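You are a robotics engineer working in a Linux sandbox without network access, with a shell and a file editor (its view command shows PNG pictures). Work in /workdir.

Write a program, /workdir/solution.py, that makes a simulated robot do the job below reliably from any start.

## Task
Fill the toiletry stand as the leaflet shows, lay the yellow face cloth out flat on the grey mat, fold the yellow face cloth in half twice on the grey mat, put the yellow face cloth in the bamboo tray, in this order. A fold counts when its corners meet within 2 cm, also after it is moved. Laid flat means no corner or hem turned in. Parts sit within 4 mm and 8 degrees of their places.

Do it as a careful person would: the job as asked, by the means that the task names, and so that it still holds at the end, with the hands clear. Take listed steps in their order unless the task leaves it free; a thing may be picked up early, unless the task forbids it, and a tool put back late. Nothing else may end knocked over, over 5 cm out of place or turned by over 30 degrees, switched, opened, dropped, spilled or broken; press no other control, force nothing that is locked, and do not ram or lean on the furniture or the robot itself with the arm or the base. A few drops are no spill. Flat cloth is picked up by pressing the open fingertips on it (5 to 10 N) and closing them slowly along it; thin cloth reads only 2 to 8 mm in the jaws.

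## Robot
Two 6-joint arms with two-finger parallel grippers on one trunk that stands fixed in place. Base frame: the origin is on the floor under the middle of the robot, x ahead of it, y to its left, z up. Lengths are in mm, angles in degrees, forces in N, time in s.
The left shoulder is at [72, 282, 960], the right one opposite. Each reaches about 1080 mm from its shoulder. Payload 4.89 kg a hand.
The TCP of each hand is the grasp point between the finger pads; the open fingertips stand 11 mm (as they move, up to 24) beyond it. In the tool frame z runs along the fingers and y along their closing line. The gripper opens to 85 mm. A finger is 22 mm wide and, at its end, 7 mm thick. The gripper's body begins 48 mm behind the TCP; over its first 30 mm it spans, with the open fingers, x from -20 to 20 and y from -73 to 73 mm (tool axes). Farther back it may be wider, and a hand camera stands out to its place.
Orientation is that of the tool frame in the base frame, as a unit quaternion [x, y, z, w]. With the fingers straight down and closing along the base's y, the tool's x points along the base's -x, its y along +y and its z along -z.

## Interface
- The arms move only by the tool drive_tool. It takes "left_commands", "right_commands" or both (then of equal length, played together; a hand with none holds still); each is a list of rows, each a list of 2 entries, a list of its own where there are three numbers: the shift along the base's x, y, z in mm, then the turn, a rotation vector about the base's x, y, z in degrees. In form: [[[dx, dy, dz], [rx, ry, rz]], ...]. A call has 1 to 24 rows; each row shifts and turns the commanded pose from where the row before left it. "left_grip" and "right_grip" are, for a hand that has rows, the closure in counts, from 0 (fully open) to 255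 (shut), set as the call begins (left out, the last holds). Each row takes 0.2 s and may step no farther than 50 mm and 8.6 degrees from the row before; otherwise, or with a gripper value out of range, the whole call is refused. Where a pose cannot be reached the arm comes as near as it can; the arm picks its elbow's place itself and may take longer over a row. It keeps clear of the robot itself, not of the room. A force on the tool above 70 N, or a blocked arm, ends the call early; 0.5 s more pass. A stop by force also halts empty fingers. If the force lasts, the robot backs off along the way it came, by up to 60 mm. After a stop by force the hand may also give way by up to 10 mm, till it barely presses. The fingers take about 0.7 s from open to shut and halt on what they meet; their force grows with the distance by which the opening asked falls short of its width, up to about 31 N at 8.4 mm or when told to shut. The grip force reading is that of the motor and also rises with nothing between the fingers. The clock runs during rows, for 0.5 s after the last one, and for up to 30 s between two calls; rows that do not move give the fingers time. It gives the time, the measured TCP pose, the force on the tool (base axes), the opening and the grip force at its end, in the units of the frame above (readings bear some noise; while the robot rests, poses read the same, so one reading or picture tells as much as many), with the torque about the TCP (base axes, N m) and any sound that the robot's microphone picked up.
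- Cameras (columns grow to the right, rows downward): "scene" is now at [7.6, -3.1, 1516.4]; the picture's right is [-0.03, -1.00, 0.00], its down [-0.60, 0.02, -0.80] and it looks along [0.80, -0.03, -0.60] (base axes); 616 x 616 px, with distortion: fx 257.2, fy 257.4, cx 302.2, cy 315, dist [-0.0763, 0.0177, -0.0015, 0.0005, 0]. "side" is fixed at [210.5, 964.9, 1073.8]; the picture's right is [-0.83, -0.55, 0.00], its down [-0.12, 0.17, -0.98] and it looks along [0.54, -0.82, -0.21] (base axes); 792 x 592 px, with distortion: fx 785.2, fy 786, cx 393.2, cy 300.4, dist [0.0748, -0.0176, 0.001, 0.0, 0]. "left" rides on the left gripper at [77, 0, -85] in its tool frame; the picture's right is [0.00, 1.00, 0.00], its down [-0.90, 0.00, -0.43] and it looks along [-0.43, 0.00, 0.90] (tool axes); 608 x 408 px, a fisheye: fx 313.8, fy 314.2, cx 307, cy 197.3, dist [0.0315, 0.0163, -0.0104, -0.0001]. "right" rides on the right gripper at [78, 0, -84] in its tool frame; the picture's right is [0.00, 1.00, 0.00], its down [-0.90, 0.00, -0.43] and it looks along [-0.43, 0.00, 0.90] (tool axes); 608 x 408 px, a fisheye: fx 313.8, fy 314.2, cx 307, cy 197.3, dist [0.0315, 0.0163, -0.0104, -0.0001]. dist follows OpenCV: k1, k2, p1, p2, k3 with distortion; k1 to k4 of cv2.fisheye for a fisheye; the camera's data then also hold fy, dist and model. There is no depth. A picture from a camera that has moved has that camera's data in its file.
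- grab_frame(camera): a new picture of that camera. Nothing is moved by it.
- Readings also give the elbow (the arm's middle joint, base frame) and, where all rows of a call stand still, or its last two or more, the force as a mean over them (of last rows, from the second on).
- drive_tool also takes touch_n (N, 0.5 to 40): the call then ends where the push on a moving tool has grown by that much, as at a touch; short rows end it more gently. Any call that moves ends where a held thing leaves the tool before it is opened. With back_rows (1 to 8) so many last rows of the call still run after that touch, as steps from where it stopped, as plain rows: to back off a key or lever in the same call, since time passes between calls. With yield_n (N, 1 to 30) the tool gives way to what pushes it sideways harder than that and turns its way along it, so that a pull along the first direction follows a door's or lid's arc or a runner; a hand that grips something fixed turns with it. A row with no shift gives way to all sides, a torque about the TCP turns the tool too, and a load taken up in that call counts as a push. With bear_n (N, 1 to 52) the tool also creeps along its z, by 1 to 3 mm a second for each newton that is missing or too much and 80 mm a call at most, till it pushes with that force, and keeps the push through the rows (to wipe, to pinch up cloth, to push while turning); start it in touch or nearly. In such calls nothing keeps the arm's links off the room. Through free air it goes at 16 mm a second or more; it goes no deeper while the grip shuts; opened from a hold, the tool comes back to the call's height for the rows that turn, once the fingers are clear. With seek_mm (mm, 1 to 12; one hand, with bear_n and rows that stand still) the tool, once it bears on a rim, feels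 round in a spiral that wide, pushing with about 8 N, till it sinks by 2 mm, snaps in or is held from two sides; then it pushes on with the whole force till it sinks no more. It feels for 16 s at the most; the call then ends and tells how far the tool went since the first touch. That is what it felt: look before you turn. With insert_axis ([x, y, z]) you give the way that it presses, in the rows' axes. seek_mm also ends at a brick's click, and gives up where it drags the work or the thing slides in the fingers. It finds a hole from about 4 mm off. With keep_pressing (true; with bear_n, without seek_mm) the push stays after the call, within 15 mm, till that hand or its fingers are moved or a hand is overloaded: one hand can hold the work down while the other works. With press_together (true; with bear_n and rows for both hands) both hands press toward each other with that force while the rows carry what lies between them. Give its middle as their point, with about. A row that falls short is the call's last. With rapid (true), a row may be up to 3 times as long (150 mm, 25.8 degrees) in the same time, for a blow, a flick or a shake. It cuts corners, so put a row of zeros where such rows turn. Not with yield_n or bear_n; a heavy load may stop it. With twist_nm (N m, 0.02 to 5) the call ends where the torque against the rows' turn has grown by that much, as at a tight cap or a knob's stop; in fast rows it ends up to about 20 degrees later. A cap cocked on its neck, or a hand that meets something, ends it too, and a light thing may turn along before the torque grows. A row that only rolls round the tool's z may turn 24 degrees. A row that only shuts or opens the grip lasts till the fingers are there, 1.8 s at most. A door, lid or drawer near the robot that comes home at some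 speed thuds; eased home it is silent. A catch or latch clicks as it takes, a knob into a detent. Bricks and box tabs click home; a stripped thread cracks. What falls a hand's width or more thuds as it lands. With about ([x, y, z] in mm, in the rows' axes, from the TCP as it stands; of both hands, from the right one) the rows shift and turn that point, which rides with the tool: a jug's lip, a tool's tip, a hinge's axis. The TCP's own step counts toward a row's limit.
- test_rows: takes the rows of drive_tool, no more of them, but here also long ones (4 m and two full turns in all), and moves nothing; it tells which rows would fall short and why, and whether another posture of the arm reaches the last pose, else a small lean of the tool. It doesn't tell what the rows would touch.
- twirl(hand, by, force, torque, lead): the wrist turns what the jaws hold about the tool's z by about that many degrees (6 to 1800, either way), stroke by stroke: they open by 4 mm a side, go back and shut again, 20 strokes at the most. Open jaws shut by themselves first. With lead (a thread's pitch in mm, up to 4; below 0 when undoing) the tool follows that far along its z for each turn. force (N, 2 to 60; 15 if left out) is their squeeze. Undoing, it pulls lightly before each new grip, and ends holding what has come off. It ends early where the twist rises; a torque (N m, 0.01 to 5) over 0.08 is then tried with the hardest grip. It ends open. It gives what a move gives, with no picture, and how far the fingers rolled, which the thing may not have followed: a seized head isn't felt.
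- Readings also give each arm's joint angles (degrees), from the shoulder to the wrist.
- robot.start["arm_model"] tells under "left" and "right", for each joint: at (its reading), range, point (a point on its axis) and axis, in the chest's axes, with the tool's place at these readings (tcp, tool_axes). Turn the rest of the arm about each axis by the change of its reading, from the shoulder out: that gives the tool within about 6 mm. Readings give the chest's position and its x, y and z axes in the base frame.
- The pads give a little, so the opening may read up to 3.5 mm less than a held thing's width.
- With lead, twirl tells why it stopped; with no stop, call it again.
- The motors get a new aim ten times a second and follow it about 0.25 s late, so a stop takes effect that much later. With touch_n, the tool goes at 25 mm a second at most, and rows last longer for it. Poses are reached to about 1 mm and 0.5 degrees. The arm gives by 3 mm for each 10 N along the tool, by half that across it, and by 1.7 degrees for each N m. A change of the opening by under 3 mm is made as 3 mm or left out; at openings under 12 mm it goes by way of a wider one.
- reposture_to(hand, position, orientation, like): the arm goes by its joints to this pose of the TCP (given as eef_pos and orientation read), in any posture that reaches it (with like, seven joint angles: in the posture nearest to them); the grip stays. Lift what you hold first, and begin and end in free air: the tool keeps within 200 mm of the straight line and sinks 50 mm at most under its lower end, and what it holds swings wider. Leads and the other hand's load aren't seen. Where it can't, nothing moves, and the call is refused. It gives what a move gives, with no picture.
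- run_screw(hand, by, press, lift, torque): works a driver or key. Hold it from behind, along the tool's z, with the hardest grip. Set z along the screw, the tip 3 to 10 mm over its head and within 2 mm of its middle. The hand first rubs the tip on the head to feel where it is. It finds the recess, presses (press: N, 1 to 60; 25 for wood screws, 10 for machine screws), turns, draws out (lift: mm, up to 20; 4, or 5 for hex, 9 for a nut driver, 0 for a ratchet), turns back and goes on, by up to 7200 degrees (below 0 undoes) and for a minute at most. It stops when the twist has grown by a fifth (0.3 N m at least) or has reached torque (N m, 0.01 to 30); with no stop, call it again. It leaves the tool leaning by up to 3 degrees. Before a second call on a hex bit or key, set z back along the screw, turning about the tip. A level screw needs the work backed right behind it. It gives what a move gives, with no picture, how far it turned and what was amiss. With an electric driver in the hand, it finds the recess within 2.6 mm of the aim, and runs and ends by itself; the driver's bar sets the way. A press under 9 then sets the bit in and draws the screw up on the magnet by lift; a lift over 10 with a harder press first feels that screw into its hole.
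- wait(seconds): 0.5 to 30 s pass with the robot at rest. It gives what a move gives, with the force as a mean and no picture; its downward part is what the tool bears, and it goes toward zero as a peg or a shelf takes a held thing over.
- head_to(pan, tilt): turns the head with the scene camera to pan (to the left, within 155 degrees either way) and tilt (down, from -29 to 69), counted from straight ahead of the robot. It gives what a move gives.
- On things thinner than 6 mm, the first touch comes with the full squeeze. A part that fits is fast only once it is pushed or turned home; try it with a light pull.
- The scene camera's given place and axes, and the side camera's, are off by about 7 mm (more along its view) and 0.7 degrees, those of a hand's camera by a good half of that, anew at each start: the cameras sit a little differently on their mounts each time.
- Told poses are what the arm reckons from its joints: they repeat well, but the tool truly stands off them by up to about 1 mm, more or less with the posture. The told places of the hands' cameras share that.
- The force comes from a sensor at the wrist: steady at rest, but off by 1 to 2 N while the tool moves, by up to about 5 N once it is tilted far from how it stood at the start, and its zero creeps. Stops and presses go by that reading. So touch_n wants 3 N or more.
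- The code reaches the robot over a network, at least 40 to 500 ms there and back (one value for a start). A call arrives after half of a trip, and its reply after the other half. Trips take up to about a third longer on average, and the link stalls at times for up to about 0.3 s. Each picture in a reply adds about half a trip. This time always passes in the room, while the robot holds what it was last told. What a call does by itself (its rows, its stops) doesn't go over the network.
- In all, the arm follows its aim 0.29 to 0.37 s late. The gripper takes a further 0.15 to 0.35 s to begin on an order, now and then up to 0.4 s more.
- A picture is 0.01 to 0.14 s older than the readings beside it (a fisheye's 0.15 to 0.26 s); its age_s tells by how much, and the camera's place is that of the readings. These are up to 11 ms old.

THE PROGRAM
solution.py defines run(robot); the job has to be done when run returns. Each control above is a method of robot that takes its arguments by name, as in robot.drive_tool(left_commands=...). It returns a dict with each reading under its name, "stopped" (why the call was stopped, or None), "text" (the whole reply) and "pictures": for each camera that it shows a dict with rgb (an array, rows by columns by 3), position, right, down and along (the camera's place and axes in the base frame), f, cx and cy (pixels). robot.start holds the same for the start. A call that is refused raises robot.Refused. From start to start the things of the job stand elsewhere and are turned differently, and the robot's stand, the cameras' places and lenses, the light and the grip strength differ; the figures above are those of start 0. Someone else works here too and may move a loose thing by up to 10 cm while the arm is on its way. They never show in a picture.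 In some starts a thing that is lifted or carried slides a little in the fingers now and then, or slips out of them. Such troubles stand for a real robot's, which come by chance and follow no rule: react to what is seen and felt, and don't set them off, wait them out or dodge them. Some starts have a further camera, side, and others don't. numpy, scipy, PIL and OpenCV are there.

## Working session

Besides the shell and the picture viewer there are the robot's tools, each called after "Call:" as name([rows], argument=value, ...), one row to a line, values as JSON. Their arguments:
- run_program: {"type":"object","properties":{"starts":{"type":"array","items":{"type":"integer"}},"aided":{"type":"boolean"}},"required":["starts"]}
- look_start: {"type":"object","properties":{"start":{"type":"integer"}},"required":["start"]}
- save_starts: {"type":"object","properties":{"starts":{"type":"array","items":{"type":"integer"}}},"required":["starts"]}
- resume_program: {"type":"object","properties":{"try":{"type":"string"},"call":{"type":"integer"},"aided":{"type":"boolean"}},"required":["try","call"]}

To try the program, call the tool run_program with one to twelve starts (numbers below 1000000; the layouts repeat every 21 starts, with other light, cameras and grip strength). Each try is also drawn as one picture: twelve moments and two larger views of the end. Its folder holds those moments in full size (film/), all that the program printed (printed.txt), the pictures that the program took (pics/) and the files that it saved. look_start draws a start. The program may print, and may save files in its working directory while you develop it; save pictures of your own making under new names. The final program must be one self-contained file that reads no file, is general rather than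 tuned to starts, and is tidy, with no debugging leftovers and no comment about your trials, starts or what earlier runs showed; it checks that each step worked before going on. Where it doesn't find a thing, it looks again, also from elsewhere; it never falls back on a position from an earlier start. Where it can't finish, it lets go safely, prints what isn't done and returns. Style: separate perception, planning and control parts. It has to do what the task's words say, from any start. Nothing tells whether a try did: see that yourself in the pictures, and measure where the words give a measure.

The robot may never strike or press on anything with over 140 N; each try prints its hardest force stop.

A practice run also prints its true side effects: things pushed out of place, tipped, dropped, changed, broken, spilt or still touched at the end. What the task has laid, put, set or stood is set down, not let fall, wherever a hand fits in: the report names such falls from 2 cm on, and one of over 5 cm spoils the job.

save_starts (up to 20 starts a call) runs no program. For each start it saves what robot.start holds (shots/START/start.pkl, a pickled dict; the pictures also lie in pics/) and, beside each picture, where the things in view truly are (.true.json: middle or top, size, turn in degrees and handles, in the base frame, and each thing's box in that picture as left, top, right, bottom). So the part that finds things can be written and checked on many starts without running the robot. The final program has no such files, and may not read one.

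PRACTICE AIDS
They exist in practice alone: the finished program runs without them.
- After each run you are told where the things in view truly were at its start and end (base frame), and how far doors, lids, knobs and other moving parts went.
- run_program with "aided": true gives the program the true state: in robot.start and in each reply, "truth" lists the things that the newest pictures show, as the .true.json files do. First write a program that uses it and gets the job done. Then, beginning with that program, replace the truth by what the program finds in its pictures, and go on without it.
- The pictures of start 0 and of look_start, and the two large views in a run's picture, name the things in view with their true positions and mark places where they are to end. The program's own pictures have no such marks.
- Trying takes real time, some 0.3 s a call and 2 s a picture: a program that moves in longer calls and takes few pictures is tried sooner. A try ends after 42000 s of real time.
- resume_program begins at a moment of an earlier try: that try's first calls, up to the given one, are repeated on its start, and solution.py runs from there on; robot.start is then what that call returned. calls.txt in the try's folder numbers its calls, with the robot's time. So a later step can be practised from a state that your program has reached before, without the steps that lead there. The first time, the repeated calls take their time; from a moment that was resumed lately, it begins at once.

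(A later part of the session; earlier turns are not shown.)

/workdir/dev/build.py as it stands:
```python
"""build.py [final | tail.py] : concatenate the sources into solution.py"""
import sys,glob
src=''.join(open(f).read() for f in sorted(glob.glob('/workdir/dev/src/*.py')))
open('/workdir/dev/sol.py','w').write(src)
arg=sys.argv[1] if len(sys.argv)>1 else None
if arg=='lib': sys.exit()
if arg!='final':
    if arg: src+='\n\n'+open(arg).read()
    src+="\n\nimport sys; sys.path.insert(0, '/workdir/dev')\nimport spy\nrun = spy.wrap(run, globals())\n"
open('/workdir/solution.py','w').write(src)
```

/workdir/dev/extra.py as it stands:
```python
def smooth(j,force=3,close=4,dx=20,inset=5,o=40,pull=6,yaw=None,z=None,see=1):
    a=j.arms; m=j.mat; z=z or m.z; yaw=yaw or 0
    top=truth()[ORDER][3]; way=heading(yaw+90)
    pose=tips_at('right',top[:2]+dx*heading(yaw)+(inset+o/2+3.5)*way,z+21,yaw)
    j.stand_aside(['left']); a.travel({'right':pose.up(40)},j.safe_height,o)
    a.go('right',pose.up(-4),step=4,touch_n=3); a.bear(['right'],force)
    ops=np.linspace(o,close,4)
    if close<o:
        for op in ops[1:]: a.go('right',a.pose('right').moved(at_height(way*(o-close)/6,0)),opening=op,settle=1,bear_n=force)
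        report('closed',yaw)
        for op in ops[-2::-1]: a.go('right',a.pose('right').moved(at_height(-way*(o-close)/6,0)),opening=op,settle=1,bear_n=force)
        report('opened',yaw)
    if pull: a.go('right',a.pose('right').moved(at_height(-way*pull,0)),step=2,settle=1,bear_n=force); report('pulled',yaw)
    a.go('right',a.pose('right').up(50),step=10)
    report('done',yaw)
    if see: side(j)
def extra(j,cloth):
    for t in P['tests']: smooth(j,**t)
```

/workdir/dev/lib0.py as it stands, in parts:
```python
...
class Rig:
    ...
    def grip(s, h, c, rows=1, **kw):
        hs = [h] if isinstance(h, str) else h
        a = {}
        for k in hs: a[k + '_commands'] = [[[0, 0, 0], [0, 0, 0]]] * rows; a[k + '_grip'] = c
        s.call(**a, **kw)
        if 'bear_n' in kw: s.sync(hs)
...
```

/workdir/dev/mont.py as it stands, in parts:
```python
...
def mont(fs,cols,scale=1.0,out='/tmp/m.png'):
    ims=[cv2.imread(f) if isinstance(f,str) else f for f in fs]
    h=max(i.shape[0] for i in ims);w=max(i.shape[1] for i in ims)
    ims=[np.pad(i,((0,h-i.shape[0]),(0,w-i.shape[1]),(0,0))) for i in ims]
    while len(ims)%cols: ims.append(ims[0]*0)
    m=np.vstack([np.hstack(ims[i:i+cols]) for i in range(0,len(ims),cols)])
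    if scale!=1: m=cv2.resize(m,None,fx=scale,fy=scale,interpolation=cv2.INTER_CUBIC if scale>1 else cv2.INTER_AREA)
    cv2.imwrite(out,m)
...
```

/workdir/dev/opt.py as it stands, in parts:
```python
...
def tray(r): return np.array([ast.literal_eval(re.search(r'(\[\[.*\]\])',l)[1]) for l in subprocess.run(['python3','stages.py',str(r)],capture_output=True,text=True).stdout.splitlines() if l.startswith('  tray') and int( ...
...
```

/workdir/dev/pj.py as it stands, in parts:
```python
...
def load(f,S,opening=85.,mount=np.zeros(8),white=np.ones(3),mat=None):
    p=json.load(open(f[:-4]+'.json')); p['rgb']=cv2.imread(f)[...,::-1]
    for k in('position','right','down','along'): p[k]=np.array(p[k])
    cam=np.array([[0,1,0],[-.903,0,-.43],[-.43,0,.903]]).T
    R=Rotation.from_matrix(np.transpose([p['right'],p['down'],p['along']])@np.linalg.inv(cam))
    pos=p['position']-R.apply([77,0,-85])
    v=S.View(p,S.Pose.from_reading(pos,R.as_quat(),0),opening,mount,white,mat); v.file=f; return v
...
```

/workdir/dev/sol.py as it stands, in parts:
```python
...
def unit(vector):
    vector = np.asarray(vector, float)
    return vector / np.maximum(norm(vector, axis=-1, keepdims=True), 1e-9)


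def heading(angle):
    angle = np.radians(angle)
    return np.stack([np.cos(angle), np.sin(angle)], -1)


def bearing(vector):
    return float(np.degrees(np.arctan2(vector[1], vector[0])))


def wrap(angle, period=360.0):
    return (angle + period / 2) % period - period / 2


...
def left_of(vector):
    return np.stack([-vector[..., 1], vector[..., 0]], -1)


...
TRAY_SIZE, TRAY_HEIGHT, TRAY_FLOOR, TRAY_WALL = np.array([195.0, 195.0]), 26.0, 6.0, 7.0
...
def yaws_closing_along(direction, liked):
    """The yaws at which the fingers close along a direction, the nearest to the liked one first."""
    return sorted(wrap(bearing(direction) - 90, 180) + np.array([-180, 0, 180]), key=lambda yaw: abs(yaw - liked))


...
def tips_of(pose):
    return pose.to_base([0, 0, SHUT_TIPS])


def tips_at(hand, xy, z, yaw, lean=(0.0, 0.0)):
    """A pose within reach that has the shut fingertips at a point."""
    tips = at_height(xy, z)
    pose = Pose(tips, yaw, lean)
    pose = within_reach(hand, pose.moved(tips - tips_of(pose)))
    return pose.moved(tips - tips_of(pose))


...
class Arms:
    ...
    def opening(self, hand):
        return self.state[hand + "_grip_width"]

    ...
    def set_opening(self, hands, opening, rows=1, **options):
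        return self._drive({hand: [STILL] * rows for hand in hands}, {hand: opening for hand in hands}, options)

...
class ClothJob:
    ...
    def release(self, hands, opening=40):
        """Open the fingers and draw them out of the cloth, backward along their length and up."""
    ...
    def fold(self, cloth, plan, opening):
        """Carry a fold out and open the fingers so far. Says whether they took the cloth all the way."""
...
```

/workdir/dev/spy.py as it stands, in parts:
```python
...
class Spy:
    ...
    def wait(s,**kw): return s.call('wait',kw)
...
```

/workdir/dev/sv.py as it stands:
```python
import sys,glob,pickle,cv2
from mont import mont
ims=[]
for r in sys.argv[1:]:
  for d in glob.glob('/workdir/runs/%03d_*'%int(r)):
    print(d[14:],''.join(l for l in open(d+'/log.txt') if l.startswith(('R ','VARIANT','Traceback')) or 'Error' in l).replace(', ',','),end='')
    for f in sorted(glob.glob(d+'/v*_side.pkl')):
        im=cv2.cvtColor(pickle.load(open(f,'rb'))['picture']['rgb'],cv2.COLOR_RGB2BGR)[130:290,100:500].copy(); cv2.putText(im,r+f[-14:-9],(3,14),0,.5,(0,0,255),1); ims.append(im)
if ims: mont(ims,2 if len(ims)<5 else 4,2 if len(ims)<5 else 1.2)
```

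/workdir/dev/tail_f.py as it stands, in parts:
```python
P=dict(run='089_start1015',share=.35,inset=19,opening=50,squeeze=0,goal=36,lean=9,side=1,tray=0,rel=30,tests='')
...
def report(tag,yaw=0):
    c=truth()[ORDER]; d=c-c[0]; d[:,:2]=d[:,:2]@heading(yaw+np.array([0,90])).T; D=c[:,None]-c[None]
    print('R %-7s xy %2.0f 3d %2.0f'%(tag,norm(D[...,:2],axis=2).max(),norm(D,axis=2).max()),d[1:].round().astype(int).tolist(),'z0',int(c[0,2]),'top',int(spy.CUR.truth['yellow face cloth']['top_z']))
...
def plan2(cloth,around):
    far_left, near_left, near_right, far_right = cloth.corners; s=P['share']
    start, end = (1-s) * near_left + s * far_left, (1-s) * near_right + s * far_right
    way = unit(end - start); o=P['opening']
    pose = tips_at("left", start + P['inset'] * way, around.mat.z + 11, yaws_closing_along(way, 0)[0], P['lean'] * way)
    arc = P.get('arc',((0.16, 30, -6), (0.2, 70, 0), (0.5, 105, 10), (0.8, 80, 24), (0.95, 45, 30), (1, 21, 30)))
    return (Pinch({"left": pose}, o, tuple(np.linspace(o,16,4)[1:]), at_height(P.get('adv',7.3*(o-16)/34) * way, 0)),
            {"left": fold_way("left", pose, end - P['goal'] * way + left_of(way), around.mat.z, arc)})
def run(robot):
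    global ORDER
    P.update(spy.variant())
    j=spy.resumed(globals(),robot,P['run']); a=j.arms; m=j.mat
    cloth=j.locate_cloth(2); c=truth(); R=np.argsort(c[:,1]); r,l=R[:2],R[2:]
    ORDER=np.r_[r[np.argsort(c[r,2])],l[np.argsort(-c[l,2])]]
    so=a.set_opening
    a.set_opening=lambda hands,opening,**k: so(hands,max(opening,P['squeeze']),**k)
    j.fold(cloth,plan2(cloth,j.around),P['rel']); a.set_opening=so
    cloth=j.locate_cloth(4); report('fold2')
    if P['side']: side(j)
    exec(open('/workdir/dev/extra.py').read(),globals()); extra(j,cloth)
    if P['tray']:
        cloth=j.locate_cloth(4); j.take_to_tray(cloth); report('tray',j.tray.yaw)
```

```bash
cd /workdir/dev; python3 stages.py 89 82 | grep -v '^  half' | cut -c1-110 | awk '/^0/ || /flat|fold2 T|push  T|tray  T|mean/' | head -130; cat spy.py | head -90
```

```text
089_start1015
  flat [280.7 287.2] b3.6 w4.6 z[0,0,0,0]
  fold2 T [141.8 148.3] b5.1 w4.3 [[2,-8,5],[-1,-10,10],[4,2,26]] xy13
  push  T [142.1 146.8] b4.1 w4.5 [[-1,-11,13],[-3,-12,17],[-2,-3,37]] xy13
  tray  T [147.9 150.3] b6.7 w8.1 [[4,-13,5],[1,-14,11],[3,1,29]] xy15
089_start1028
  flat [280.6 287.3] b3.1 w5.2 z[0,0,0,0]
  flat [283.3 286.1] b5.0 w4.2 z[0,12,0,1]
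  fold2 T [144.8 143.7] b5.8 w7.7 [[1,0,6],[-2,-15,10],[-3,-3,22]] xy15
  push  T [141.6 146.3] b4.1 w5.8 [[-1,1,7],[-8,-14,9],[-10,-3,22]] xy17
  tray  T [150.4 147.8] b9.8 w6.6 [[2,2,6],[-1,-14,9],[-6,3,19]] xy18
  flat [283.3 285.5] b3.3 w3.7 z[3,3,2,0]
  flat [287.4 287.1] b3.0 w5.0 z[2,1,2,0]
  flat [285.7 286. ] b3.2 w5.6 z[2,1,3,0]
  fold2 T [144. 149.4] b6.2 w4.1 [[-1,-4,6],[3,-17,7],[3,-6,17]] xy18
  push  T [142.9 147.9] b6.0 w4.7 [[-2,-4,7],[1,-17,8],[-2,-4,21]] xy17
  tray  T [149.3 146. ] b10.5 w8.1 [[1,-4,6],[7,-14,10],[2,2,17]] xy17
  flat [283.9 285.3] b4.1 w5.3 z[0,6,0,0]
  fold2 T [142.1 144.9] b4.2 w3.8 [[0,-8,6],[1,-10,12],[6,-3,20]] xy10
  push  T [139.2 144.2] b2.4 w5.4 [[-1,-8,4],[-1,-11,10],[1,-3,19]] xy11
  tray  T [149.6 144.7] b7.7 w6.7 [[2,-9,6],[3,-9,12],[1,2,20]] xy11
089_start1031
  flat [283.3 281.3] b5.2 w5.8 z[2,13,4,6]
  fold2 T [145.7 144.1] b8.9 w6.3 [[-2,2,6],[6,-6,11],[0,9,16]] xy16
  push  T [138.4 143.7] b8.1 w6.9 [[-2,2,5],[4,-7,10],[-3,9,18]] xy17
  tray  T [148.7 140.9] b7.5 w6.9 [[-3,0,6],[6,-5,10],[-2,13,16]] xy20
089_start1045
  flat [283.8 281.7] b5.4 w5.0 z[3,15,3,7]
  fold2 T [141.8 146.1] b5.0 w3.4 [[3,-7,4],[0,-9,9],[-2,1,16]] xy10
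  push  T [137.8 145.1] b5.5 w5.3 [[3,-8,5],[-1,-10,9],[-4,-1,22]] xy10
  tray  T [151.1 141.2] b6.3 w6.9 [[6,-6,3],[2,-7,9],[-1,7,16]] xy15
089_start1049
  flat [280.6 286. ] b5.5 w4.7 z[11,0,0,0]
  flat [290.1 286.2] b4.6 w6.0 z[0,0,0,3]
  flat [288.4 286.5] b5.5 w5.1 z[0,0,4,1]
  flat [288.4 287.2] b4.3 w5.6 z[4,11,3,3]
  fold2 T [144.8 141.5] b5.5 w4.5 [[0,-3,6],[-2,-6,14],[-3,5,21]] xy11
  push  T [142.7 142.6] b4.9 w7.9 [[-1,-3,5],[-5,-8,13],[-10,6,22]] xy14
  tray  T [157.6 144.5] b8.6 w7.5 [[3,-6,7],[2,-9,15],[-6,10,20]] xy20
  flat [283.1 285.3] b3.1 w4.1 z[0,0,0,0]
  flat [289.8 285.4] b4.8 w6.6 z[0,8,6,3]
  flat [283.8 285.5] b4.0 w4.0 z[0,0,0,0]
  fold2 T [144.8 143.9] b5.4 w5.0 [[-1,-6,6],[-2,-11,13],[-4,2,28]] xy13
  push  T [144.7 145.1] b5.3 w7.7 [[-2,-6,6],[-6,-12,13],[-11,1,28]] xy14
  tray  T [150.7 149.1] b9.0 w9.5 [[0,-5,6],[-5,-9,13],[-9,9,26]] xy18
  flat [289.5 286.2] b5.2 w6.2 z[0,8,0,5]
  fold2 T [144.2 141.7] b5.1 w3.5 [[-1,2,6],[2,-4,10],[1,7,19]] xy11
  push  T [145.7 141.9] b6.7 w5.4 [[-2,1,6],[1,-4,9],[-6,9,21]] xy15
  tray  T [152.6 147.5] b8.8 w6.0 [[-1,-3,6],[2,-6,13],[-8,11,19]] xy19
  flat [287.4 286.3] b4.5 w5.6 z[0,0,5,1]
  fold2 T [144.8 142.8] b7.0 w4.8 [[-1,1,6],[-2,-9,12],[0,2,24]] xy11
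  push  T [142.6 146. ] b5.2 w6.0 [[-3,0,7],[-5,-11,12],[-5,0,25]] xy12
  tray  T [148.7 151.1] b8.4 w7.3 [[-4,0,6],[-5,-10,12],[-9,6,21]] xy17
089_start1055
  flat [287.4 284.8] b4.8 w6.2 z[0,6,7,0]
  flat [280.7 287.5] b2.8 w4.6 z[0,1,2,0]
  fold2 T [142.9 142.7] b5.1 w3.5 [[5,-6,6],[-1,-3,12],[1,3,27]] xy10
  push  T [141.1 142.4] b3.3 w8.1 [[4,-7,7],[-3,-5,11],[-4,0,32]] xy11
  tray  T [151.9 145.3] b7.4 w9.0 [[9,-7,6],[-1,-2,12],[0,8,25]] xy17
  flat [281.7 283.4] b6.7 w5.1 z[0,7,0,12]
  fold2 T [143.2 146.9] b5.1 w3.5 [[6,-10,2],[2,-11,6],[-3,0,18]] xy13
  push  T [141.4 147.2] b6.9 w5.8 [[4,-11,5],[-1,-13,8],[-8,-2,22]] xy15
  tray  T [151.8 148.3] b10.2 w7.4 [[8,-10,0],[3,-8,7],[-3,5,16]] xy18
089_start1070
  flat [279.6 282.7] b2.7 w5.1 z[0,0,0,0]
  fold2 T [141. 146.] b4.9 w3.5 [[1,-8,6],[0,-10,11],[7,-2,23]] xy11
  push  T [138.8 145.3] b4.0 w5.4 [[-5,-12,13],[-6,-13,18],[-4,-6,37]] xy15
  tray  T [149.5 149. ] b9.0 w6.5 [[4,-10,6],[3,-9,12],[6,3,21]] xy12
089_start1073
  flat [281.7 286.6] b4.6 w4.7 z[0,0,0,0]
  fold2 T [140.3 145. ] b3.8 w5.4 [[-1,-1,6],[-1,-10,11],[1,6,23]] xy16
  push  T [139.8 145. ] b5.5 w4.7 [[-9,-7,16],[-9,-16,20],[-10,-2,37]] xy18
  tray  T [145.3 146.4] b8.8 w7.2 [[1,-2,5],[0,-8,11],[-2,7,20]] xy15
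089_start1084
  flat [280.8 287.2] b5.0 w4.0 z[3,10,0,0]
  flat [282.9 288.4] b4.1 w3.8 z[0,0,0,2]
  flat [280. 283.2] b3.3 w4.0 z[0,1,3,0]
  fold2 T [142.3 142.8] b3.1 w4.2 [[4,-9,6],[-4,-9,10],[2,-1,24]] xy10
  flat [281.7 285.7] b4.8 w5.4 z[7,1,0,1]
  fold2 T [146.7 136.5] b5.2 w5.8 [[3,-6,6],[5,-8,12],[6,2,18]] xy10
  push  T [137.1 139.4] b8.9 w10.3 [[1,-8,13],[2,-11,19],[3,1,26]] xy11
  tray  T [157.6 131.7] b6.0 w11.9 [[3,-8,6],[8,-8,11],[3,3,18]] xy12
089_start1098
  flat [281.1 288.6] b5.8 w4.2 z[0,8,0,0]
  fold2 T [142.7 144. ] b4.7 w3.9 [[-2,2,6],[2,-4,12],[3,7,18]] xy11
  flat [284.6 285.7] b5.9 w5.7 z[3,0,0,11]
  fold2 T [144. 146.3] b5.8 w4.8 [[1,-10,6],[-3,-10,11],[-2,-1,24]] xy10
  push  T [139.9 145.6] b2.7 w5.7 [[0,-11,5],[-4,-11,9],[-5,-2,28]] xy11
  tray  T [148.3 146.9] b8.9 w6.9 [[5,-10,5],[-2,-8,9],[-2,4,22]] xy16
089_start1103
  flat [287.9 284.8] b5.7 w5.4 z[13,11,0,8]
  fold2 T [143.6 143.2] b5.0 w7.4 [[0,0,6],[-3,8,15],[3,-5,15]] xy14
  push  T [138.3 143. ] b4.5 w7.5 [[0,-1,7],[-6,7,21],[-2,-8,17]] xy16
  tray  T [145.6 139.2] b6.7 w10.0 [[0,1,6],[-7,16,16],[-2,-2,15]] xy19
  flat [282. 285.8] b5.8 w4.5 z[0,14,0,0]
  fold2 T [141.9 147.2] b5.2 w3.8 [[6,-4,7],[-1,-7,13],[-1,4,18]] xy11
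  push  T [136. 143.9] b4.0 w6.8 [[5,-4,8],[-3,-7,13],[-7,8,17]] xy16
  tray  T [146.2 141.3] b6.7 w9.1 [[8,0,8],[-1,-3,14],[-5,16,15]] xy20
  flat [280.9 285.1] b5.1 w4.4 z[0,11,0,0]
  fold2 T [143.1 145.3] b4.3 w3.8 [[2,-9,5],[0,-9,11],[0,0,17]] xy9
  push  T [133.6 144.7] b5.2 w5.1 [[-1,-10,10],[-3,-11,16],[-6,1,23]] xy13
  tray  T [151. 141.3] b11.1 w8.2 [[8,-10,6],[7,-8,12],[3,8,16]] xy18
  flat [281.6 286. ] b4.9 w3.3 z[0,1,0,0]
  fold2 T [141.1 143.1] b4.2 w5.6 [[1,-8,5],[0,-5,11],[2,2,18]] xy10
  push  T [139. 142.2] b3.1 w4.2 [[-2,-10,10],[-4,-9,20],[-4,-3,31]] xy11
  tray  T [150.2 143.1] b7.0 w9.9 [[3,-14,5],[2,-10,11],[1,-1,21]] xy14
089_start1133
  flat [282.8 286.9] b3.1 w5.0 z[0,0,0,0]
  fold2 T [144.8 147.1] b5.8 w3.8 [[-1,-4,6],[1,-8,11],[3,5,18]] xy13
  push  T [140.7 144.2] b4.8 w5.1 [[-4,-5,9],[-2,-10,16],[-3,4,26]] xy14
  tray  T [148.9 145.2] b7.1 w4.7 [[2,-7,6],[4,-11,13],[2,6,26]] xy17
  flat [283.7 286.4] b4.4 w4.0 z[0,3,3,0]
  fold2 T [140.7 143.9] b3.9 w3.0 [[1,-6,5],[0,-11,10],[4,2,24]] xy14
  push  T [143.1 147.9] b4.8 w3.2 [[0,-7,4],[-2,-10,8],[-2,1,25]] xy12
  tray  T [146.7 145.3] b6.8 w6.3 [[5,-7,5],[3,-11,10],[2,4,26]] xy15
  flat [286.3 286.8] b4.5 w5.5 z[0,2,5,5]
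  fold2 T [144.4 145.7] b6.0 w4.1 [[3,-4,4],[4,-7,9],[2,4,19]] xy11
  push  T [142.7 145.7] b6.3 w4.9 [[3,-4,4],[2,-7,10],[-2,2,24]] xy10
  tray  T [151.2 148. ] b7.7 w5.5 [[5,-8,3],[5,-10,9],[-1,5,19]] xy16
half 36 mean [[-1.2, -7.6, 10.1], [4.6, -3.3, 8.6]] sd [[11.4, 3.7, 5.4], [10.9, 5.8, 3.2]]
fold2 27 mean [[0.9, -4.5, 5.6], [-0.2, -8.3, 10.9], [1.3, 1.4, 20.4]] sd [[2.6, 3.8, 1.0], [2.9, 4.5, 1.9], [
push 25 mean [[-0.7, -5.6, 7.7], [-3.1, -9.2, 13.0], [-4.9, 0.7, 25.0]] sd [[3.1, 4.4, 3.3], [3.6, 5.0, 4.2], 
tray 23 mean [[3.1, -5.9, 5.4], [1.5, -7.6, 11.3], [-1.5, 5.6, 20.1]] sd [[3.5, 4.4, 1.6], [3.8, 5.8, 2.1], [4
"""Development only: logs calls, saves views with the truth."""
import sys,pickle,time,functools,traceback,os
import numpy as np
np.set_printoptions(precision=1,suppress=True,linewidth=200)
CUR=None
def where(skip=('_drive','drive_tool','grab_frame','move','go','look','set_opening','bear','traced','align','call','travel','view_from','move_held')):
    f=sys._getframe(2)
    while f and (f.f_code.co_name in skip or f.f_code.co_name.startswith('<')): f=f.f_back
    return f.f_code.co_name.replace('ends_at','gap_at') if f else '?'
class Spy:
    def __init__(s,robot,G):
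        s.r=robot; s.G=G; s.start=robot.start; s.Refused=robot.Refused; s.n=0; s.state=robot.start; s.truth={}; s.note(robot.start); s.arms=None
    def note(s,o):
        for t in o.get('truth') or []:
            if 'centre' in t or t['name']=='grey mat':
                old=s.truth.get(t['name']); s.truth[t['name']]=t
                if old and 'centre' in t and 'cloth' not in t['name'] and (np.linalg.norm(np.array(old['centre'])-t['centre'])>2.5 or abs(old.get('tilt',0)-t.get('tilt',0))>2):
                    print('      T',t['name'],t['centre'],'tilt',t.get('tilt'))
                if 'cloth' in t['name'] and (not old or np.abs(np.array(old['own_corners'])-t['own_corners']).max()>1.5):
                    print('      C',np.array(t['own_corners']).astype(int).tolist(),t['lies_open'],int(t['top_z']))
    def call(s,name,kw):
        t=time.time(); o=getattr(s.r,name)(**kw); s.n+=1; s.state=o
        txt=f"[{s.n}] {where()} t={o['t']:.0f}"
        for h in ('left','right'):
            if h+'_commands' in kw or kw.get('hand')==h:
                P=s.G['Pose'].from_reading(o[h+'_eef_pos'],o[h+'_orientation'],0)
                txt+=f" {h[0].upper()}{P.pos} y{P.yaw:.0f} l{P.lean.round().astype(int)} F{np.array(o[h+'_ft_force']).round().astype(int)} w{o[h+'_grip_width']} g{o[h+'_gripper_force']:.0f}"
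        txt+=''.join(f' {k}={v}' for k,v in kw.items() if 'commands' not in k and 'grip' not in k)
        if o.get('stopped'): txt+=' STOP '+o['stopped'].replace('stopped in ','').replace('the force on the tool changed by as much as was asked','touch').split(';')[0][:90]
        if o.get('sound'): txt+=' SOUND '+str(o['sound'])[:60]
        if 'seek_mm' in kw or os.environ.get('FULL'): txt+=' TEXT '+o['text'][:300].replace('\n',' | ')
        print(txt); s.note(o); return o
    def drive_tool(s,**kw): return s.call('drive_tool',kw)
    def wait(s,**kw): return s.call('wait',kw)
    def reposture_to(s,**kw): return s.call('reposture_to',kw)
    def test_rows(s,**kw): s.n+=1; return s.r.test_rows(**kw)
    def grab_frame(s,camera):
        o=s.r.grab_frame(camera=camera); s.n+=1; w=where(); s.note(o)
        if camera in('left','right'):
            d=dict(picture=o['pictures'][camera],hand=camera,pos=s.state[camera+'_eef_pos'],quat=s.state[camera+'_orientation'],opening=s.state[camera+'_grip_width'],truth=o.get('truth'),known=dict(s.truth))
            if s.arms: d.update(mount=s.arms.mount[camera],white=s.arms.white[camera],mat=s.arms.mat and (s.arms.mat.centre,s.arms.mat.yaw,s.arms.mat.size,s.arms.mat.z))
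            pickle.dump(d,open(f'v{s.n:03d}_{w}.pkl','wb'))
        print(f'[{s.n}] look {camera} {w}')
        return o
def short(v):
    if isinstance(v,np.ndarray): return str(v) if v.size<13 else f'<{v.shape}>'
    if isinstance(v,(float,np.floating)): return f'{v:.2f}'
    if isinstance(v,(list,tuple)): return '('+', '.join(short(x) for x in v[:8])+')'
    if isinstance(v,dict): return '{'+', '.join(f'{short(k)}:{short(x)}' for k,x in v.items())+'}'
    n=type(v).__name__
    if n=='Pose': return f'Pose({v.pos} y{v.yaw:.0f} l{v.lean.round()})'
    if n=='Part': return v.name
    if n=='Tip': return f'Tip({v.pos} a{v.angle:.0f} f{v.flaw:.1f})'
    if n=='Cloth': return f'Cloth({v.size} b{v.bluntness:.1f} w{v.waviness:.1f} whole={v.is_whole} {v.corners.round().astype(int).tolist()})' if v.bluntness<30 else f'Cloth(at {v.centre} whole={v.is_whole})'
    if hasattr(v,'__dataclass_fields__'): return n+'('+', '.join(short(getattr(v,k)) for k in v.__dataclass_fields__)+')'
    return str(v)
def wrap(run,G):
    def wrapped(robot):
        global CUR
        out=sys.stdout; sys.stdout=open('log.txt','w',buffering=1)
        CUR=s=Spy(robot,G)
        init=G['Arms'].__init__
        def init2(a,*x,**k): init(a,*x,**k); s.arms=a
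        G['Arms'].__init__=init2
        def trace(f,name):
            @functools.wraps(f)
            def traced(*a,**k):
                t=time.process_time(); r=f(*a,**k); dt=time.process_time()-t
                if name=='find_layer_ends': print('   > find_corner_gap %.2f'%(np.inf if r is None else np.linalg.norm(r[:,None]-r,axis=2).max()))
                print(f'   > {name} {short(r)[:330]}'+(f' ({dt:.1f}s)' if dt>.5 else '')); return r
            return traced
        for name,f in list(G.items()):
            if callable(f) and name.startswith(('find_','plan_','calibrate','fit_stand','judge_')) and name not in('find_part','plan_tip_pinch','plan_transfer','plan_first_tip'): G[name]=trace(f,name)
        try: run(s)
        except BaseException: traceback.print_exc(file=sys.stdout); print('CRASH',file=out)
        print('END'); sys.stdout=out
    return wrapped
def load(f,S):
    d=pickle.load(open(f,'rb'))
    v=S.View(d['picture'],S.Pose.from_reading(d['pos'],d['quat'],0),d['opening'],np.r_[d.get('mount',np.zeros(6)),0,0][:8],d.get('white',np.ones(3)),S.Rect(*d['mat']) if d.get('mat') else S.Rect(np.array(d['known']['grey mat']['top'][:2]),0.,np.array([348.,358.]),743.) if 'grey mat' in d['known'] else None)
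    v.truth={t['name']:t for t in d['truth'] or [] if 'centre' in t or t['name']=='grey mat'}; v.known=d['known']; v.hand=d['hand']; v.file=f
    return v
def variant():
    import fcntl
    with open('/workdir/dev/queue.txt','r+') as f:
        fcntl.flock(f,fcntl.LOCK_EX); L=f.read().splitlines(); f.seek(0); f.truncate(); f.write('\n'.join(L[1:]))
    v=eval('dict('+L[0]+')'); print('VARIANT',v); return v
def resumed(G,robot,run):
    """a ClothJob with the calibration of an earlier run"""
    import glob
```

```bash
cd /workdir/dev; python3 sv.py 93 94 95; cat mont.py; ls -t *.png | head -3
```

```text
093_start1015 VARIANT {'side': 1}
R fold2   xy 13 3d 27 [[4,-8,5],[-1,-10,10],[3,2,27]] z0 746 top 778
094_start1015 VARIANT {'side': 0,'tests': [(3,12,20,5),(3,4,20,5)]}
R fold2   xy 13 3d 27 [[4,-8,5],[-1,-11,10],[3,1,27]] z0 746 top 777
R closed  xy 36 3d 36 [[3,-7,5],[-1,-9,10],[4,27,13]] z0 746 top 776
R f3 c12  xy 15 3d 21 [[3,-8,5],[-2,-11,9],[1,4,21]] z0 746 top 777
R closed  xy 53 3d 53 [[3,-7,5],[-3,-9,9],[1,44,10]] z0 746 top 776
R f3 c4   xy 19 3d 21 [[3,-7,5],[-2,-11,9],[-1,8,18]] z0 746 top 777
095_start1015 VARIANT {'side': 0,'tests': [{'close': 4,'pull': 8}],'tray': 1}
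R fold2   xy 11 3d 26 [[4,-8,5],[0,-11,10],[5,-1,25]] z0 746 top 778
R closed  xy 46 3d 46 [[3,-8,5],[0,-11,10],[5,35,13]] z0 746 top 779
R opened  xy 15 3d 17 [[4,-8,3],[0,-12,9],[-1,3,15]] z0 745 top 775
R pulled  xy 12 3d 15 [[4,-8,3],[1,-12,8],[-1,-4,14]] z0 745 top 777
R done    xy 12 3d 23 [[4,-8,5],[1,-12,10],[0,-5,22]] z0 746 top 777
R tray    xy 17 3d 23 [[3,-9,5],[-5,-9,10],[-10,3,20]] z0 749 top 793
import sys,cv2,numpy as np
def mont(fs,cols,scale=1.0,out='/tmp/m.png'):
    ims=[cv2.imread(f) if isinstance(f,str) else f for f in fs]
    h=max(i.shape[0] for i in ims);w=max(i.shape[1] for i in ims)
    ims=[np.pad(i,((0,h-i.shape[0]),(0,w-i.shape[1]),(0,0))) for i in ims]
    while len(ims)%cols: ims.append(ims[0]*0)
    m=np.vstack([np.hstack(ims[i:i+cols]) for i in range(0,len(ims),cols)])
    if scale!=1: m=cv2.resize(m,None,fx=scale,fy=scale,interpolation=cv2.INTER_CUBIC if scale>1 else cv2.INTER_AREA)
    cv2.imwrite(out,m)
if __name__=='__main__':
    mont(sys.argv[3:],int(sys.argv[1]),float(sys.argv[2]))ls: cannot access '*.png': No such file or directory
```

```bash
cd /workdir/dev; python3 - <<'E'
s=open('extra.py').read()
s=s.replace("see=1):","see=0,hold=0):").replace("        report('closed',yaw)\n","        if hold: a.set_opening(['right'],0); a.state=a.robot.wait(seconds=hold)\n        report('closed',yaw); print('R w',a.opening('right'))\n")
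open('extra.py','w').write(s)
s=open('tail_f.py').read()
s=s.replace("    j.fold(cloth,","    if P.get('hold'):\n        rel=j.release\n        def release(*x): a.state=a.robot.wait(seconds=P['hold']); rel(*x)\n        j.release=release\n    j.fold(cloth,")
open('tail_f.py','w').write(s)
E
cat > queue.txt <<E
side=0,tests=[dict(close=4,pull=0,hold=15,see=1)]
side=0,hold=20
E
python3 build.py tail_f.py
```

```text
(no output)
```

Call:
resume_program(try="089_start1015", call=245, aided=true)

```text
start 1015: the program ran to its end; ended at 560 s after 34 calls; force stops 0; side effects: none; picture: runs/099_start1015/film.png
truly, at the start (base frame, mm): toiletry stand middle [804.0, 232.0, 751.0], turned -90.0 degrees; footed soap dish middle [676.0, 327.0, 756.0], turned -68.0 degrees; shampoo bottle middle [663.0, 450.0, 782.0], turned -62.0 degrees; shower gel bottle middle [953.0, 510.0, 782.0], turned 20.0 degrees; lotion bottle middle [804.0, 388.0, 782.0], turned 113.0 degrees; tooth mug middle [955.0, 427.0, 777.0], turned -175.0 degrees; round guest soap middle [981.0, 315.0, 750.0], turned 171.0 degrees; yellow face cloth middle [974.0, -349.0, 759.0], its own corners [[1036.0, -261.0, 743.0], [1017.0, -404.0, 743.0], [976.0, -454.0, 743.0], [857.0, -269.0, 748.0]], 35% lying open; grey mat top [785.0, 0.0, 743.0], turned -90.0 degrees; bamboo tray top [713.0, -356.0, 746.0], turned -87.0 degrees; bamboo tray middle [713.0, -356.0, 753.0], turned -87.0 degrees
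truly, at the end (base frame, mm): toiletry stand middle [805.0, 232.0, 751.0], turned -90.0 degrees; footed soap dish middle [690.0, 232.0, 762.0], turned -47.0 degrees; shampoo bottle middle [756.0, 232.0, 788.0], turned -79.0 degrees; shower gel bottle middle [809.0, 232.0, 788.0], turned 1.0 degrees; lotion bottle middle [865.0, 232.0, 788.0], turned 102.0 degrees; tooth mug middle [926.0, 232.0, 783.0], turned -144.0 degrees; round guest soap middle [690.0, 233.0, 782.0], turned 131.0 degrees; yellow face cloth middle [725.0, -81.0, 755.0], its own corners [[658.0, -141.0, 765.0], [660.0, -158.0, 756.0], [664.0, -156.0, 751.0], [661.0, -148.0, 746.0]], 27% lying open; grey mat top [785.0, 0.0, 743.0], turned -90.0 degrees; bamboo tray top [713.0, -356.0, 746.0], turned -87.0 degrees; bamboo tray middle [713.0, -356.0, 753.0], turned -87.0 degrees
```

Call:
resume_program(try="089_start1015", call=245, aided=true)

```text
start 1015: the program ran to its end; ended at 529 s after 18 calls; force stops 0; side effects: none; picture: runs/100_start1015/film.png
truly, at the start (base frame, mm): toiletry stand middle [804.0, 232.0, 751.0], turned -90.0 degrees; footed soap dish middle [676.0, 327.0, 756.0], turned -68.0 degrees; shampoo bottle middle [663.0, 450.0, 782.0], turned -62.0 degrees; shower gel bottle middle [953.0, 510.0, 782.0], turned 20.0 degrees; lotion bottle middle [804.0, 388.0, 782.0], turned 113.0 degrees; tooth mug middle [955.0, 427.0, 777.0], turned -175.0 degrees; round guest soap middle [981.0, 315.0, 750.0], turned 171.0 degrees; yellow face cloth middle [974.0, -349.0, 759.0], its own corners [[1036.0, -261.0, 743.0], [1017.0, -404.0, 743.0], [976.0, -454.0, 743.0], [857.0, -269.0, 748.0]], 35% lying open; grey mat top [785.0, 0.0,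 743.0], turned -90.0 degrees; bamboo tray top [713.0, -356.0, 746.0], turned -87.0 degrees; bamboo tray middle [713.0, -356.0, 753.0], turned -87.0 degrees
truly, at the end (base frame, mm): toiletry stand middle [805.0, 232.0, 751.0], turned -90.0 degrees; footed soap dish middle [690.0, 232.0, 762.0], turned -47.0 degrees; shampoo bottle middle [756.0, 232.0, 788.0], turned -79.0 degrees; shower gel bottle middle [809.0, 232.0, 788.0], turned 1.0 degrees; lotion bottle middle [865.0, 232.0, 788.0], turned 102.0 degrees; tooth mug middle [926.0, 232.0, 783.0], turned -144.0 degrees; round guest soap middle [690.0, 233.0, 782.0], turned 131.0 degrees; yellow face cloth middle [725.0, -80.0, 755.0], its own corners [[663.0, -144.0, 772.0], [659.0, -155.0, 756.0], [663.0, -153.0, 751.0], [660.0, -145.0, 746.0]], 28% lying open; grey mat top [785.0, 0.0, 743.0], turned -90.0 degrees; bamboo tray top [713.0, -356.0, 746.0], turned -87.0 degrees; bamboo tray middle [713.0, -356.0, 753.0], turned -87.0 degrees
```

```bash
cd /workdir/dev; python3 sv.py 99 100
```

```text
099_start1015 VARIANT {'side': 0,'tests': [{'close': 4,'pull': 0,'hold': 15,'see': 1}]}
R fold2   xy 10 3d 26 [[3,-7,5],[-2,-8,10],[4,0,26]] z0 746 top 778
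R closed  xy 46 3d 47 [[4,-7,6],[-1,-7,11],[5,39,14]] z0 746 top 780
R w 4.0
R opened  xy 20 3d 23 [[4,-8,3],[-1,-10,10],[-3,10,15]] z0 745 top 776
R done    xy 17 3d 21 [[3,-8,5],[-1,-10,10],[-3,7,19]] z0 746 top 778
100_start1015 VARIANT {'side': 0,'hold': 20}
R fold2   xy 12 3d 26 [[3,-8,5],[-1,-10,10],[3,1,26]] z0 746 top 777
```

```bash
cd /workdir/dev; python3 sv.py 93 99 >/dev/null
```

```text
(no output)
```

View /tmp/m.png

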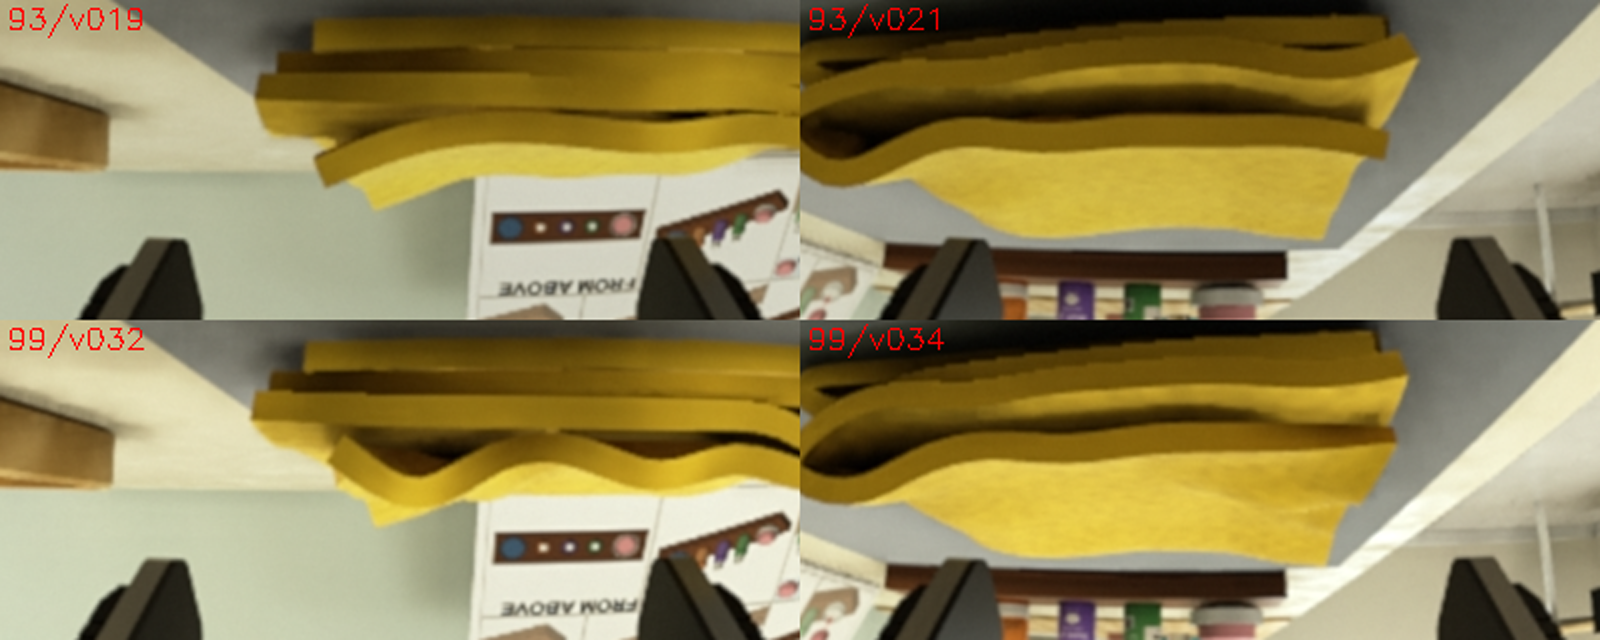

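```bash
cd /workdir/dev; cat >> extra.py <<'E'
def plan_carry(grip, tray, mat):
    start, inward, length = tips_of(grip)[:2], unit(grip.lean), 170.0
    lifting = [tips_at("right", start + run * inward, mat.z + height, grip.yaw, grip.lean)
               for run, height in ((3, 39), (25, 90), (76, 158), (94, length + 55))]
    turn = -(wrap(-tray.yaw + 25 + bearing(inward), 90) + 20)
    yaw = grip.yaw + 180 + turn
    lifting += [tips_at("right", start + 94 * inward, mat.z + length + 65, y) for y in (grip.yaw, yaw)]
    inward, floor = heading(bearing(inward) + turn), tray.z - TRAY_HEIGHT + TRAY_FLOOR
    middle = tray.centre - 7 * left_of(inward)
    laying = [tips_at("right", middle + run * inward, floor + height, yaw, lean * inward)
              for run, height, lean in ((65, length + 55, 60), (65, 156, 60), (35, 128, 60), (-7, 82, 60),
                                        (-43, 41, 50), (-55, 24, 40))]
    return {"right": lifting}, {"right": laying}
E
cat > queue.txt <<E
side=0,tray=1
E
```

```text
(no output)
```

Call:
resume_program(try="089_start1015", call=245, aided=true)

```text
start 1015: the program ran to its end; ended at 585 s after 45 calls; force stops 0; side effects: none; picture: runs/101_start1015/film.png
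truly, at the start (base frame, mm): toiletry stand middle [804.0, 232.0, 751.0], turned -90.0 degrees; footed soap dish middle [676.0, 327.0, 756.0], turned -68.0 degrees; shampoo bottle middle [663.0, 450.0, 782.0], turned -62.0 degrees; shower gel bottle middle [953.0, 510.0, 782.0], turned 20.0 degrees; lotion bottle middle [804.0, 388.0, 782.0], turned 113.0 degrees; tooth mug middle [955.0, 427.0, 777.0], turned -175.0 degrees; round guest soap middle [981.0, 315.0, 750.0], turned 171.0 degrees; yellow face cloth middle [974.0, -349.0, 759.0], its own corners [[1036.0, -261.0, 743.0], [1017.0, -404.0, 743.0], [976.0, -454.0, 743.0], [857.0, -269.0, 748.0]], 35% lying open; grey mat top [785.0, 0.0, 743.0], turned -90.0 degrees; bamboo tray top [713.0, -356.0, 746.0], turned -87.0 degrees; bamboo tray middle [713.0, -356.0, 753.0], turned -87.0 degrees
truly, at the end (base frame, mm): toiletry stand middle [805.0, 232.0, 751.0], turned -90.0 degrees; footed soap dish middle [690.0, 232.0, 762.0], turned -47.0 degrees; shampoo bottle middle [756.0, 232.0, 788.0], turned -79.0 degrees; shower gel bottle middle [809.0, 232.0, 788.0], turned 1.0 degrees; lotion bottle middle [865.0, 232.0, 788.0], turned 102.0 degrees; tooth mug middle [926.0, 232.0, 783.0], turned -144.0 degrees; round guest soap middle [690.0, 233.0, 782.0], turned 131.0 degrees; yellow face cloth middle [709.0, -364.0, 762.0], its own corners [[644.0, -292.0, 749.0], [643.0, -286.0, 760.0], [656.0, -291.0, 765.0], [658.0, -307.0, 773.0]], 26% lying open; grey mat top [785.0, 0.0, 743.0], turned -90.0 degrees; bamboo tray top [713.0, -356.0, 746.0], turned -87.0 degrees; bamboo tray middle [713.0, -356.0, 753.0], turned -87.0 degrees
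```

```bash
cd /workdir/dev; python3 sv.py 101; d=$(ls -d ../runs/101_*); tail -22 $d/log.txt | cut -c1-220; python3 - <<E
import glob,pickle,cv2
from mont import mont
fs=sorted(glob.glob('$d/v*.pkl'))[-2:]
mont([cv2.cvtColor(pickle.load(open(f,'rb'))['picture']['rgb'],cv2.COLOR_RGB2BGR) for f in fs],2)
E
```

```text
101_start1015 VARIANT {'side': 0,'tray': 1}
R fold2   xy 12 3d 27 [[3,-8,5],[0,-10,10],[4,1,27]] z0 746 top 778
R tray    xy 26 3d 32 [[-1,16,-8],[-14,22,-13],[-13,16,-24]] z0 773 top 782
[39] take_to_tray t=576 R[ 633.9 -291.1  904.8] y48 l[ 30 -27] F[1 1 0] w36.1 g0
      C [[644, -292, 749], [643, -286, 760], [656, -291, 765], [658, -307, 773]] 0.26 782
[40] locate_tray t=579 L[ 585.2  430.1 1043. ] y-0 l[0 0] F[0 0 0] w84.7 g0 R[ 725.  -330.  1102.7] y-0 l[0 0] F[0 0 0] w84.7 g0
[41] look right locate_tray
   > find_tray Rect([ 716.3 -354.5], 2.72, [195. 195.], 766.00)
[42] lies_in_tray t=582 L[ 585.1  430.3 1043. ] y-0 l[0 0] F[1 0 0] w84.7 g0 R[ 666.  -354.2  951.1] y-0 l[0 0] F[1 0 0] w84.7 g0
[43] look right lies_in_tray
   > find_cloth Cloth([143.4 145.5] b14.1 w12.1 whole=True [[771, -305], [643, -281], [646, -438], [802, -436]])
   > judge_folded True
   > plan_close_look Pose([ 682.2 -327.4  818.9] y-50 l[-6.  8.])
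[44] gap_at t=585 L[ 585.2  430.2 1042.9] y0 l[0 0] F[0 1 0] w84.7 g0 R[ 682.4 -327.9  818.9] y-49 l[-7  8] F[0 0 0] w84.7 g0
[45] look right gap_at
   > find_cloth Cloth([133.4 107.5] b6.8 w31.0 whole=False [[779, -340], [643, -284], [670, -410], [789, -425]])
   > find_top_edge ([ 652.5 -316.3], [-0.1 -1. ])
   > find_top_edge ([ 675.  -307.9], [1. 0.])
   > find_corner_gap 24.37
   > find_layer_ends [[ 653.5 -308.7]
 [ 644.9 -285.9]
 [ 644.9 -285.9]]
   > judge_meeting False
R tray    xy 26 3d 32 [[-1, 16, -8], [-14, 22, -13], [-13, 16, -24]] z0 773 top 782
END
```

View /tmp/m.png

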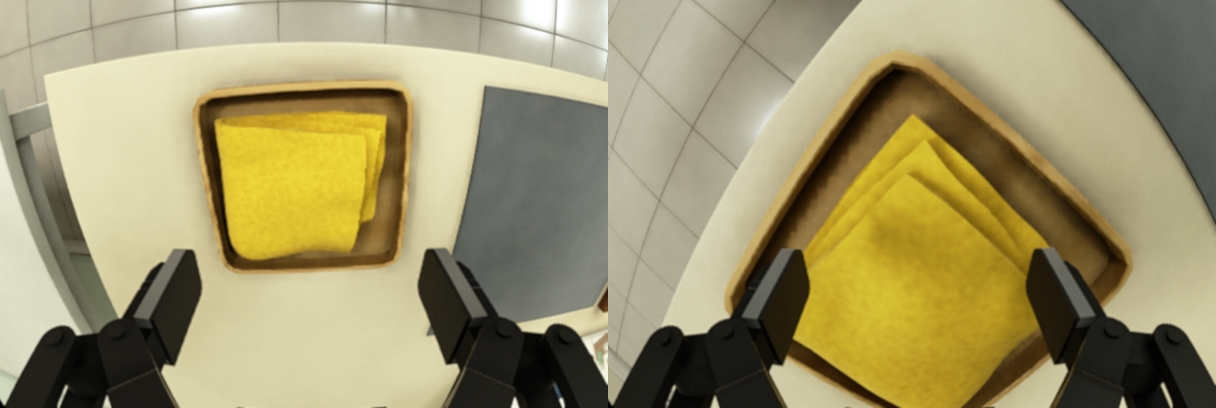

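```bash
cd /workdir/dev; python3 - <<'E'
s=open('extra.py').read(); open('extra.py','w').write(s[:s.index('def plan_carry')])
s=open('tail_f.py').read()
s=s.replace("yaws_closing_along(way, 0)[0], P['lean']","yaws_closing_along(way, 0)[0]+P.get('skew',0), P['lean']")
open('tail_f.py','w').write(s)
E
cat > queue.txt <<E
side=0,share=.62
side=0,squeeze=13
side=0,inset=12,goal=29
E
python3 build.py tail_f.py
```

```text
(no output)
```

Call:
resume_program(try="089_start1015", call=245, aided=true)

```text
start 1015: the program ran to its end; ended at 512 s after 17 calls; force stops 0; side effects: none; picture: runs/102_start1015/film.png
truly, at the start (base frame, mm): toiletry stand middle [804.0, 232.0, 751.0], turned -90.0 degrees; footed soap dish middle [676.0, 327.0, 756.0], turned -68.0 degrees; shampoo bottle middle [663.0, 450.0, 782.0], turned -62.0 degrees; shower gel bottle middle [953.0, 510.0, 782.0], turned 20.0 degrees; lotion bottle middle [804.0, 388.0, 782.0], turned 113.0 degrees; tooth mug middle [955.0, 427.0, 777.0], turned -175.0 degrees; round guest soap middle [981.0, 315.0, 750.0], turned 171.0 degrees; yellow face cloth middle [974.0, -349.0, 759.0], its own corners [[1036.0, -261.0, 743.0], [1017.0, -404.0, 743.0], [976.0, -454.0, 743.0], [857.0, -269.0, 748.0]], 35% lying open; grey mat top [785.0, 0.0, 743.0], turned -90.0 degrees; bamboo tray top [713.0, -356.0, 746.0], turned -87.0 degrees; bamboo tray middle [713.0, -356.0, 753.0], turned -87.0 degrees
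truly, at the end (base frame, mm): toiletry stand middle [805.0, 232.0, 751.0], turned -90.0 degrees; footed soap dish middle [690.0, 232.0, 762.0], turned -47.0 degrees; shampoo bottle middle [756.0, 232.0, 788.0], turned -79.0 degrees; shower gel bottle middle [809.0, 232.0, 788.0], turned 1.0 degrees; lotion bottle middle [865.0, 232.0, 788.0], turned 102.0 degrees; tooth mug middle [926.0, 232.0, 783.0], turned -144.0 degrees; round guest soap middle [690.0, 233.0, 782.0], turned 131.0 degrees; yellow face cloth middle [726.0, -79.0, 755.0], its own corners [[662.0, -138.0, 774.0], [666.0, -151.0, 757.0], [663.0, -152.0, 751.0], [660.0, -145.0, 746.0]], 28% lying open; grey mat top [785.0, 0.0, 743.0], turned -90.0 degrees; bamboo tray top [713.0, -356.0, 746.0], turned -87.0 degrees; bamboo tray middle [713.0, -356.0, 753.0], turned -87.0 degrees
```

Call:
resume_program(try="089_start1015", call=245, aided=true)

```text
start 1015: the program ran to its end; ended at 508 s after 17 calls; force stops 0; side effects: none; picture: runs/103_start1015/film.png
truly, at the start (base frame, mm): toiletry stand middle [804.0, 232.0, 751.0], turned -90.0 degrees; footed soap dish middle [676.0, 327.0, 756.0], turned -68.0 degrees; shampoo bottle middle [663.0, 450.0, 782.0], turned -62.0 degrees; shower gel bottle middle [953.0, 510.0, 782.0], turned 20.0 degrees; lotion bottle middle [804.0, 388.0, 782.0], turned 113.0 degrees; tooth mug middle [955.0, 427.0, 777.0], turned -175.0 degrees; round guest soap middle [981.0, 315.0, 750.0], turned 171.0 degrees; yellow face cloth middle [974.0, -349.0, 759.0], its own corners [[1036.0, -261.0, 743.0], [1017.0, -404.0, 743.0], [976.0, -454.0, 743.0], [857.0, -269.0, 748.0]], 35% lying open; grey mat top [785.0, 0.0,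 743.0], turned -90.0 degrees; bamboo tray top [713.0, -356.0, 746.0], turned -87.0 degrees; bamboo tray middle [713.0, -356.0, 753.0], turned -87.0 degrees
truly, at the end (base frame, mm): toiletry stand middle [805.0, 232.0, 751.0], turned -90.0 degrees; footed soap dish middle [690.0, 232.0, 762.0], turned -47.0 degrees; shampoo bottle middle [756.0, 232.0, 788.0], turned -79.0 degrees; shower gel bottle middle [809.0, 232.0, 788.0], turned 1.0 degrees; lotion bottle middle [865.0, 232.0, 788.0], turned 102.0 degrees; tooth mug middle [926.0, 232.0, 783.0], turned -144.0 degrees; round guest soap middle [690.0, 233.0, 782.0], turned 131.0 degrees; yellow face cloth middle [725.0, -78.0, 755.0], its own corners [[663.0, -144.0, 772.0], [659.0, -150.0, 756.0], [663.0, -152.0, 751.0], [660.0, -145.0, 746.0]], 27% lying open; grey mat top [785.0, 0.0, 743.0], turned -90.0 degrees; bamboo tray top [713.0, -356.0, 746.0], turned -87.0 degrees; bamboo tray middle [713.0, -356.0, 753.0], turned -87.0 degrees
```

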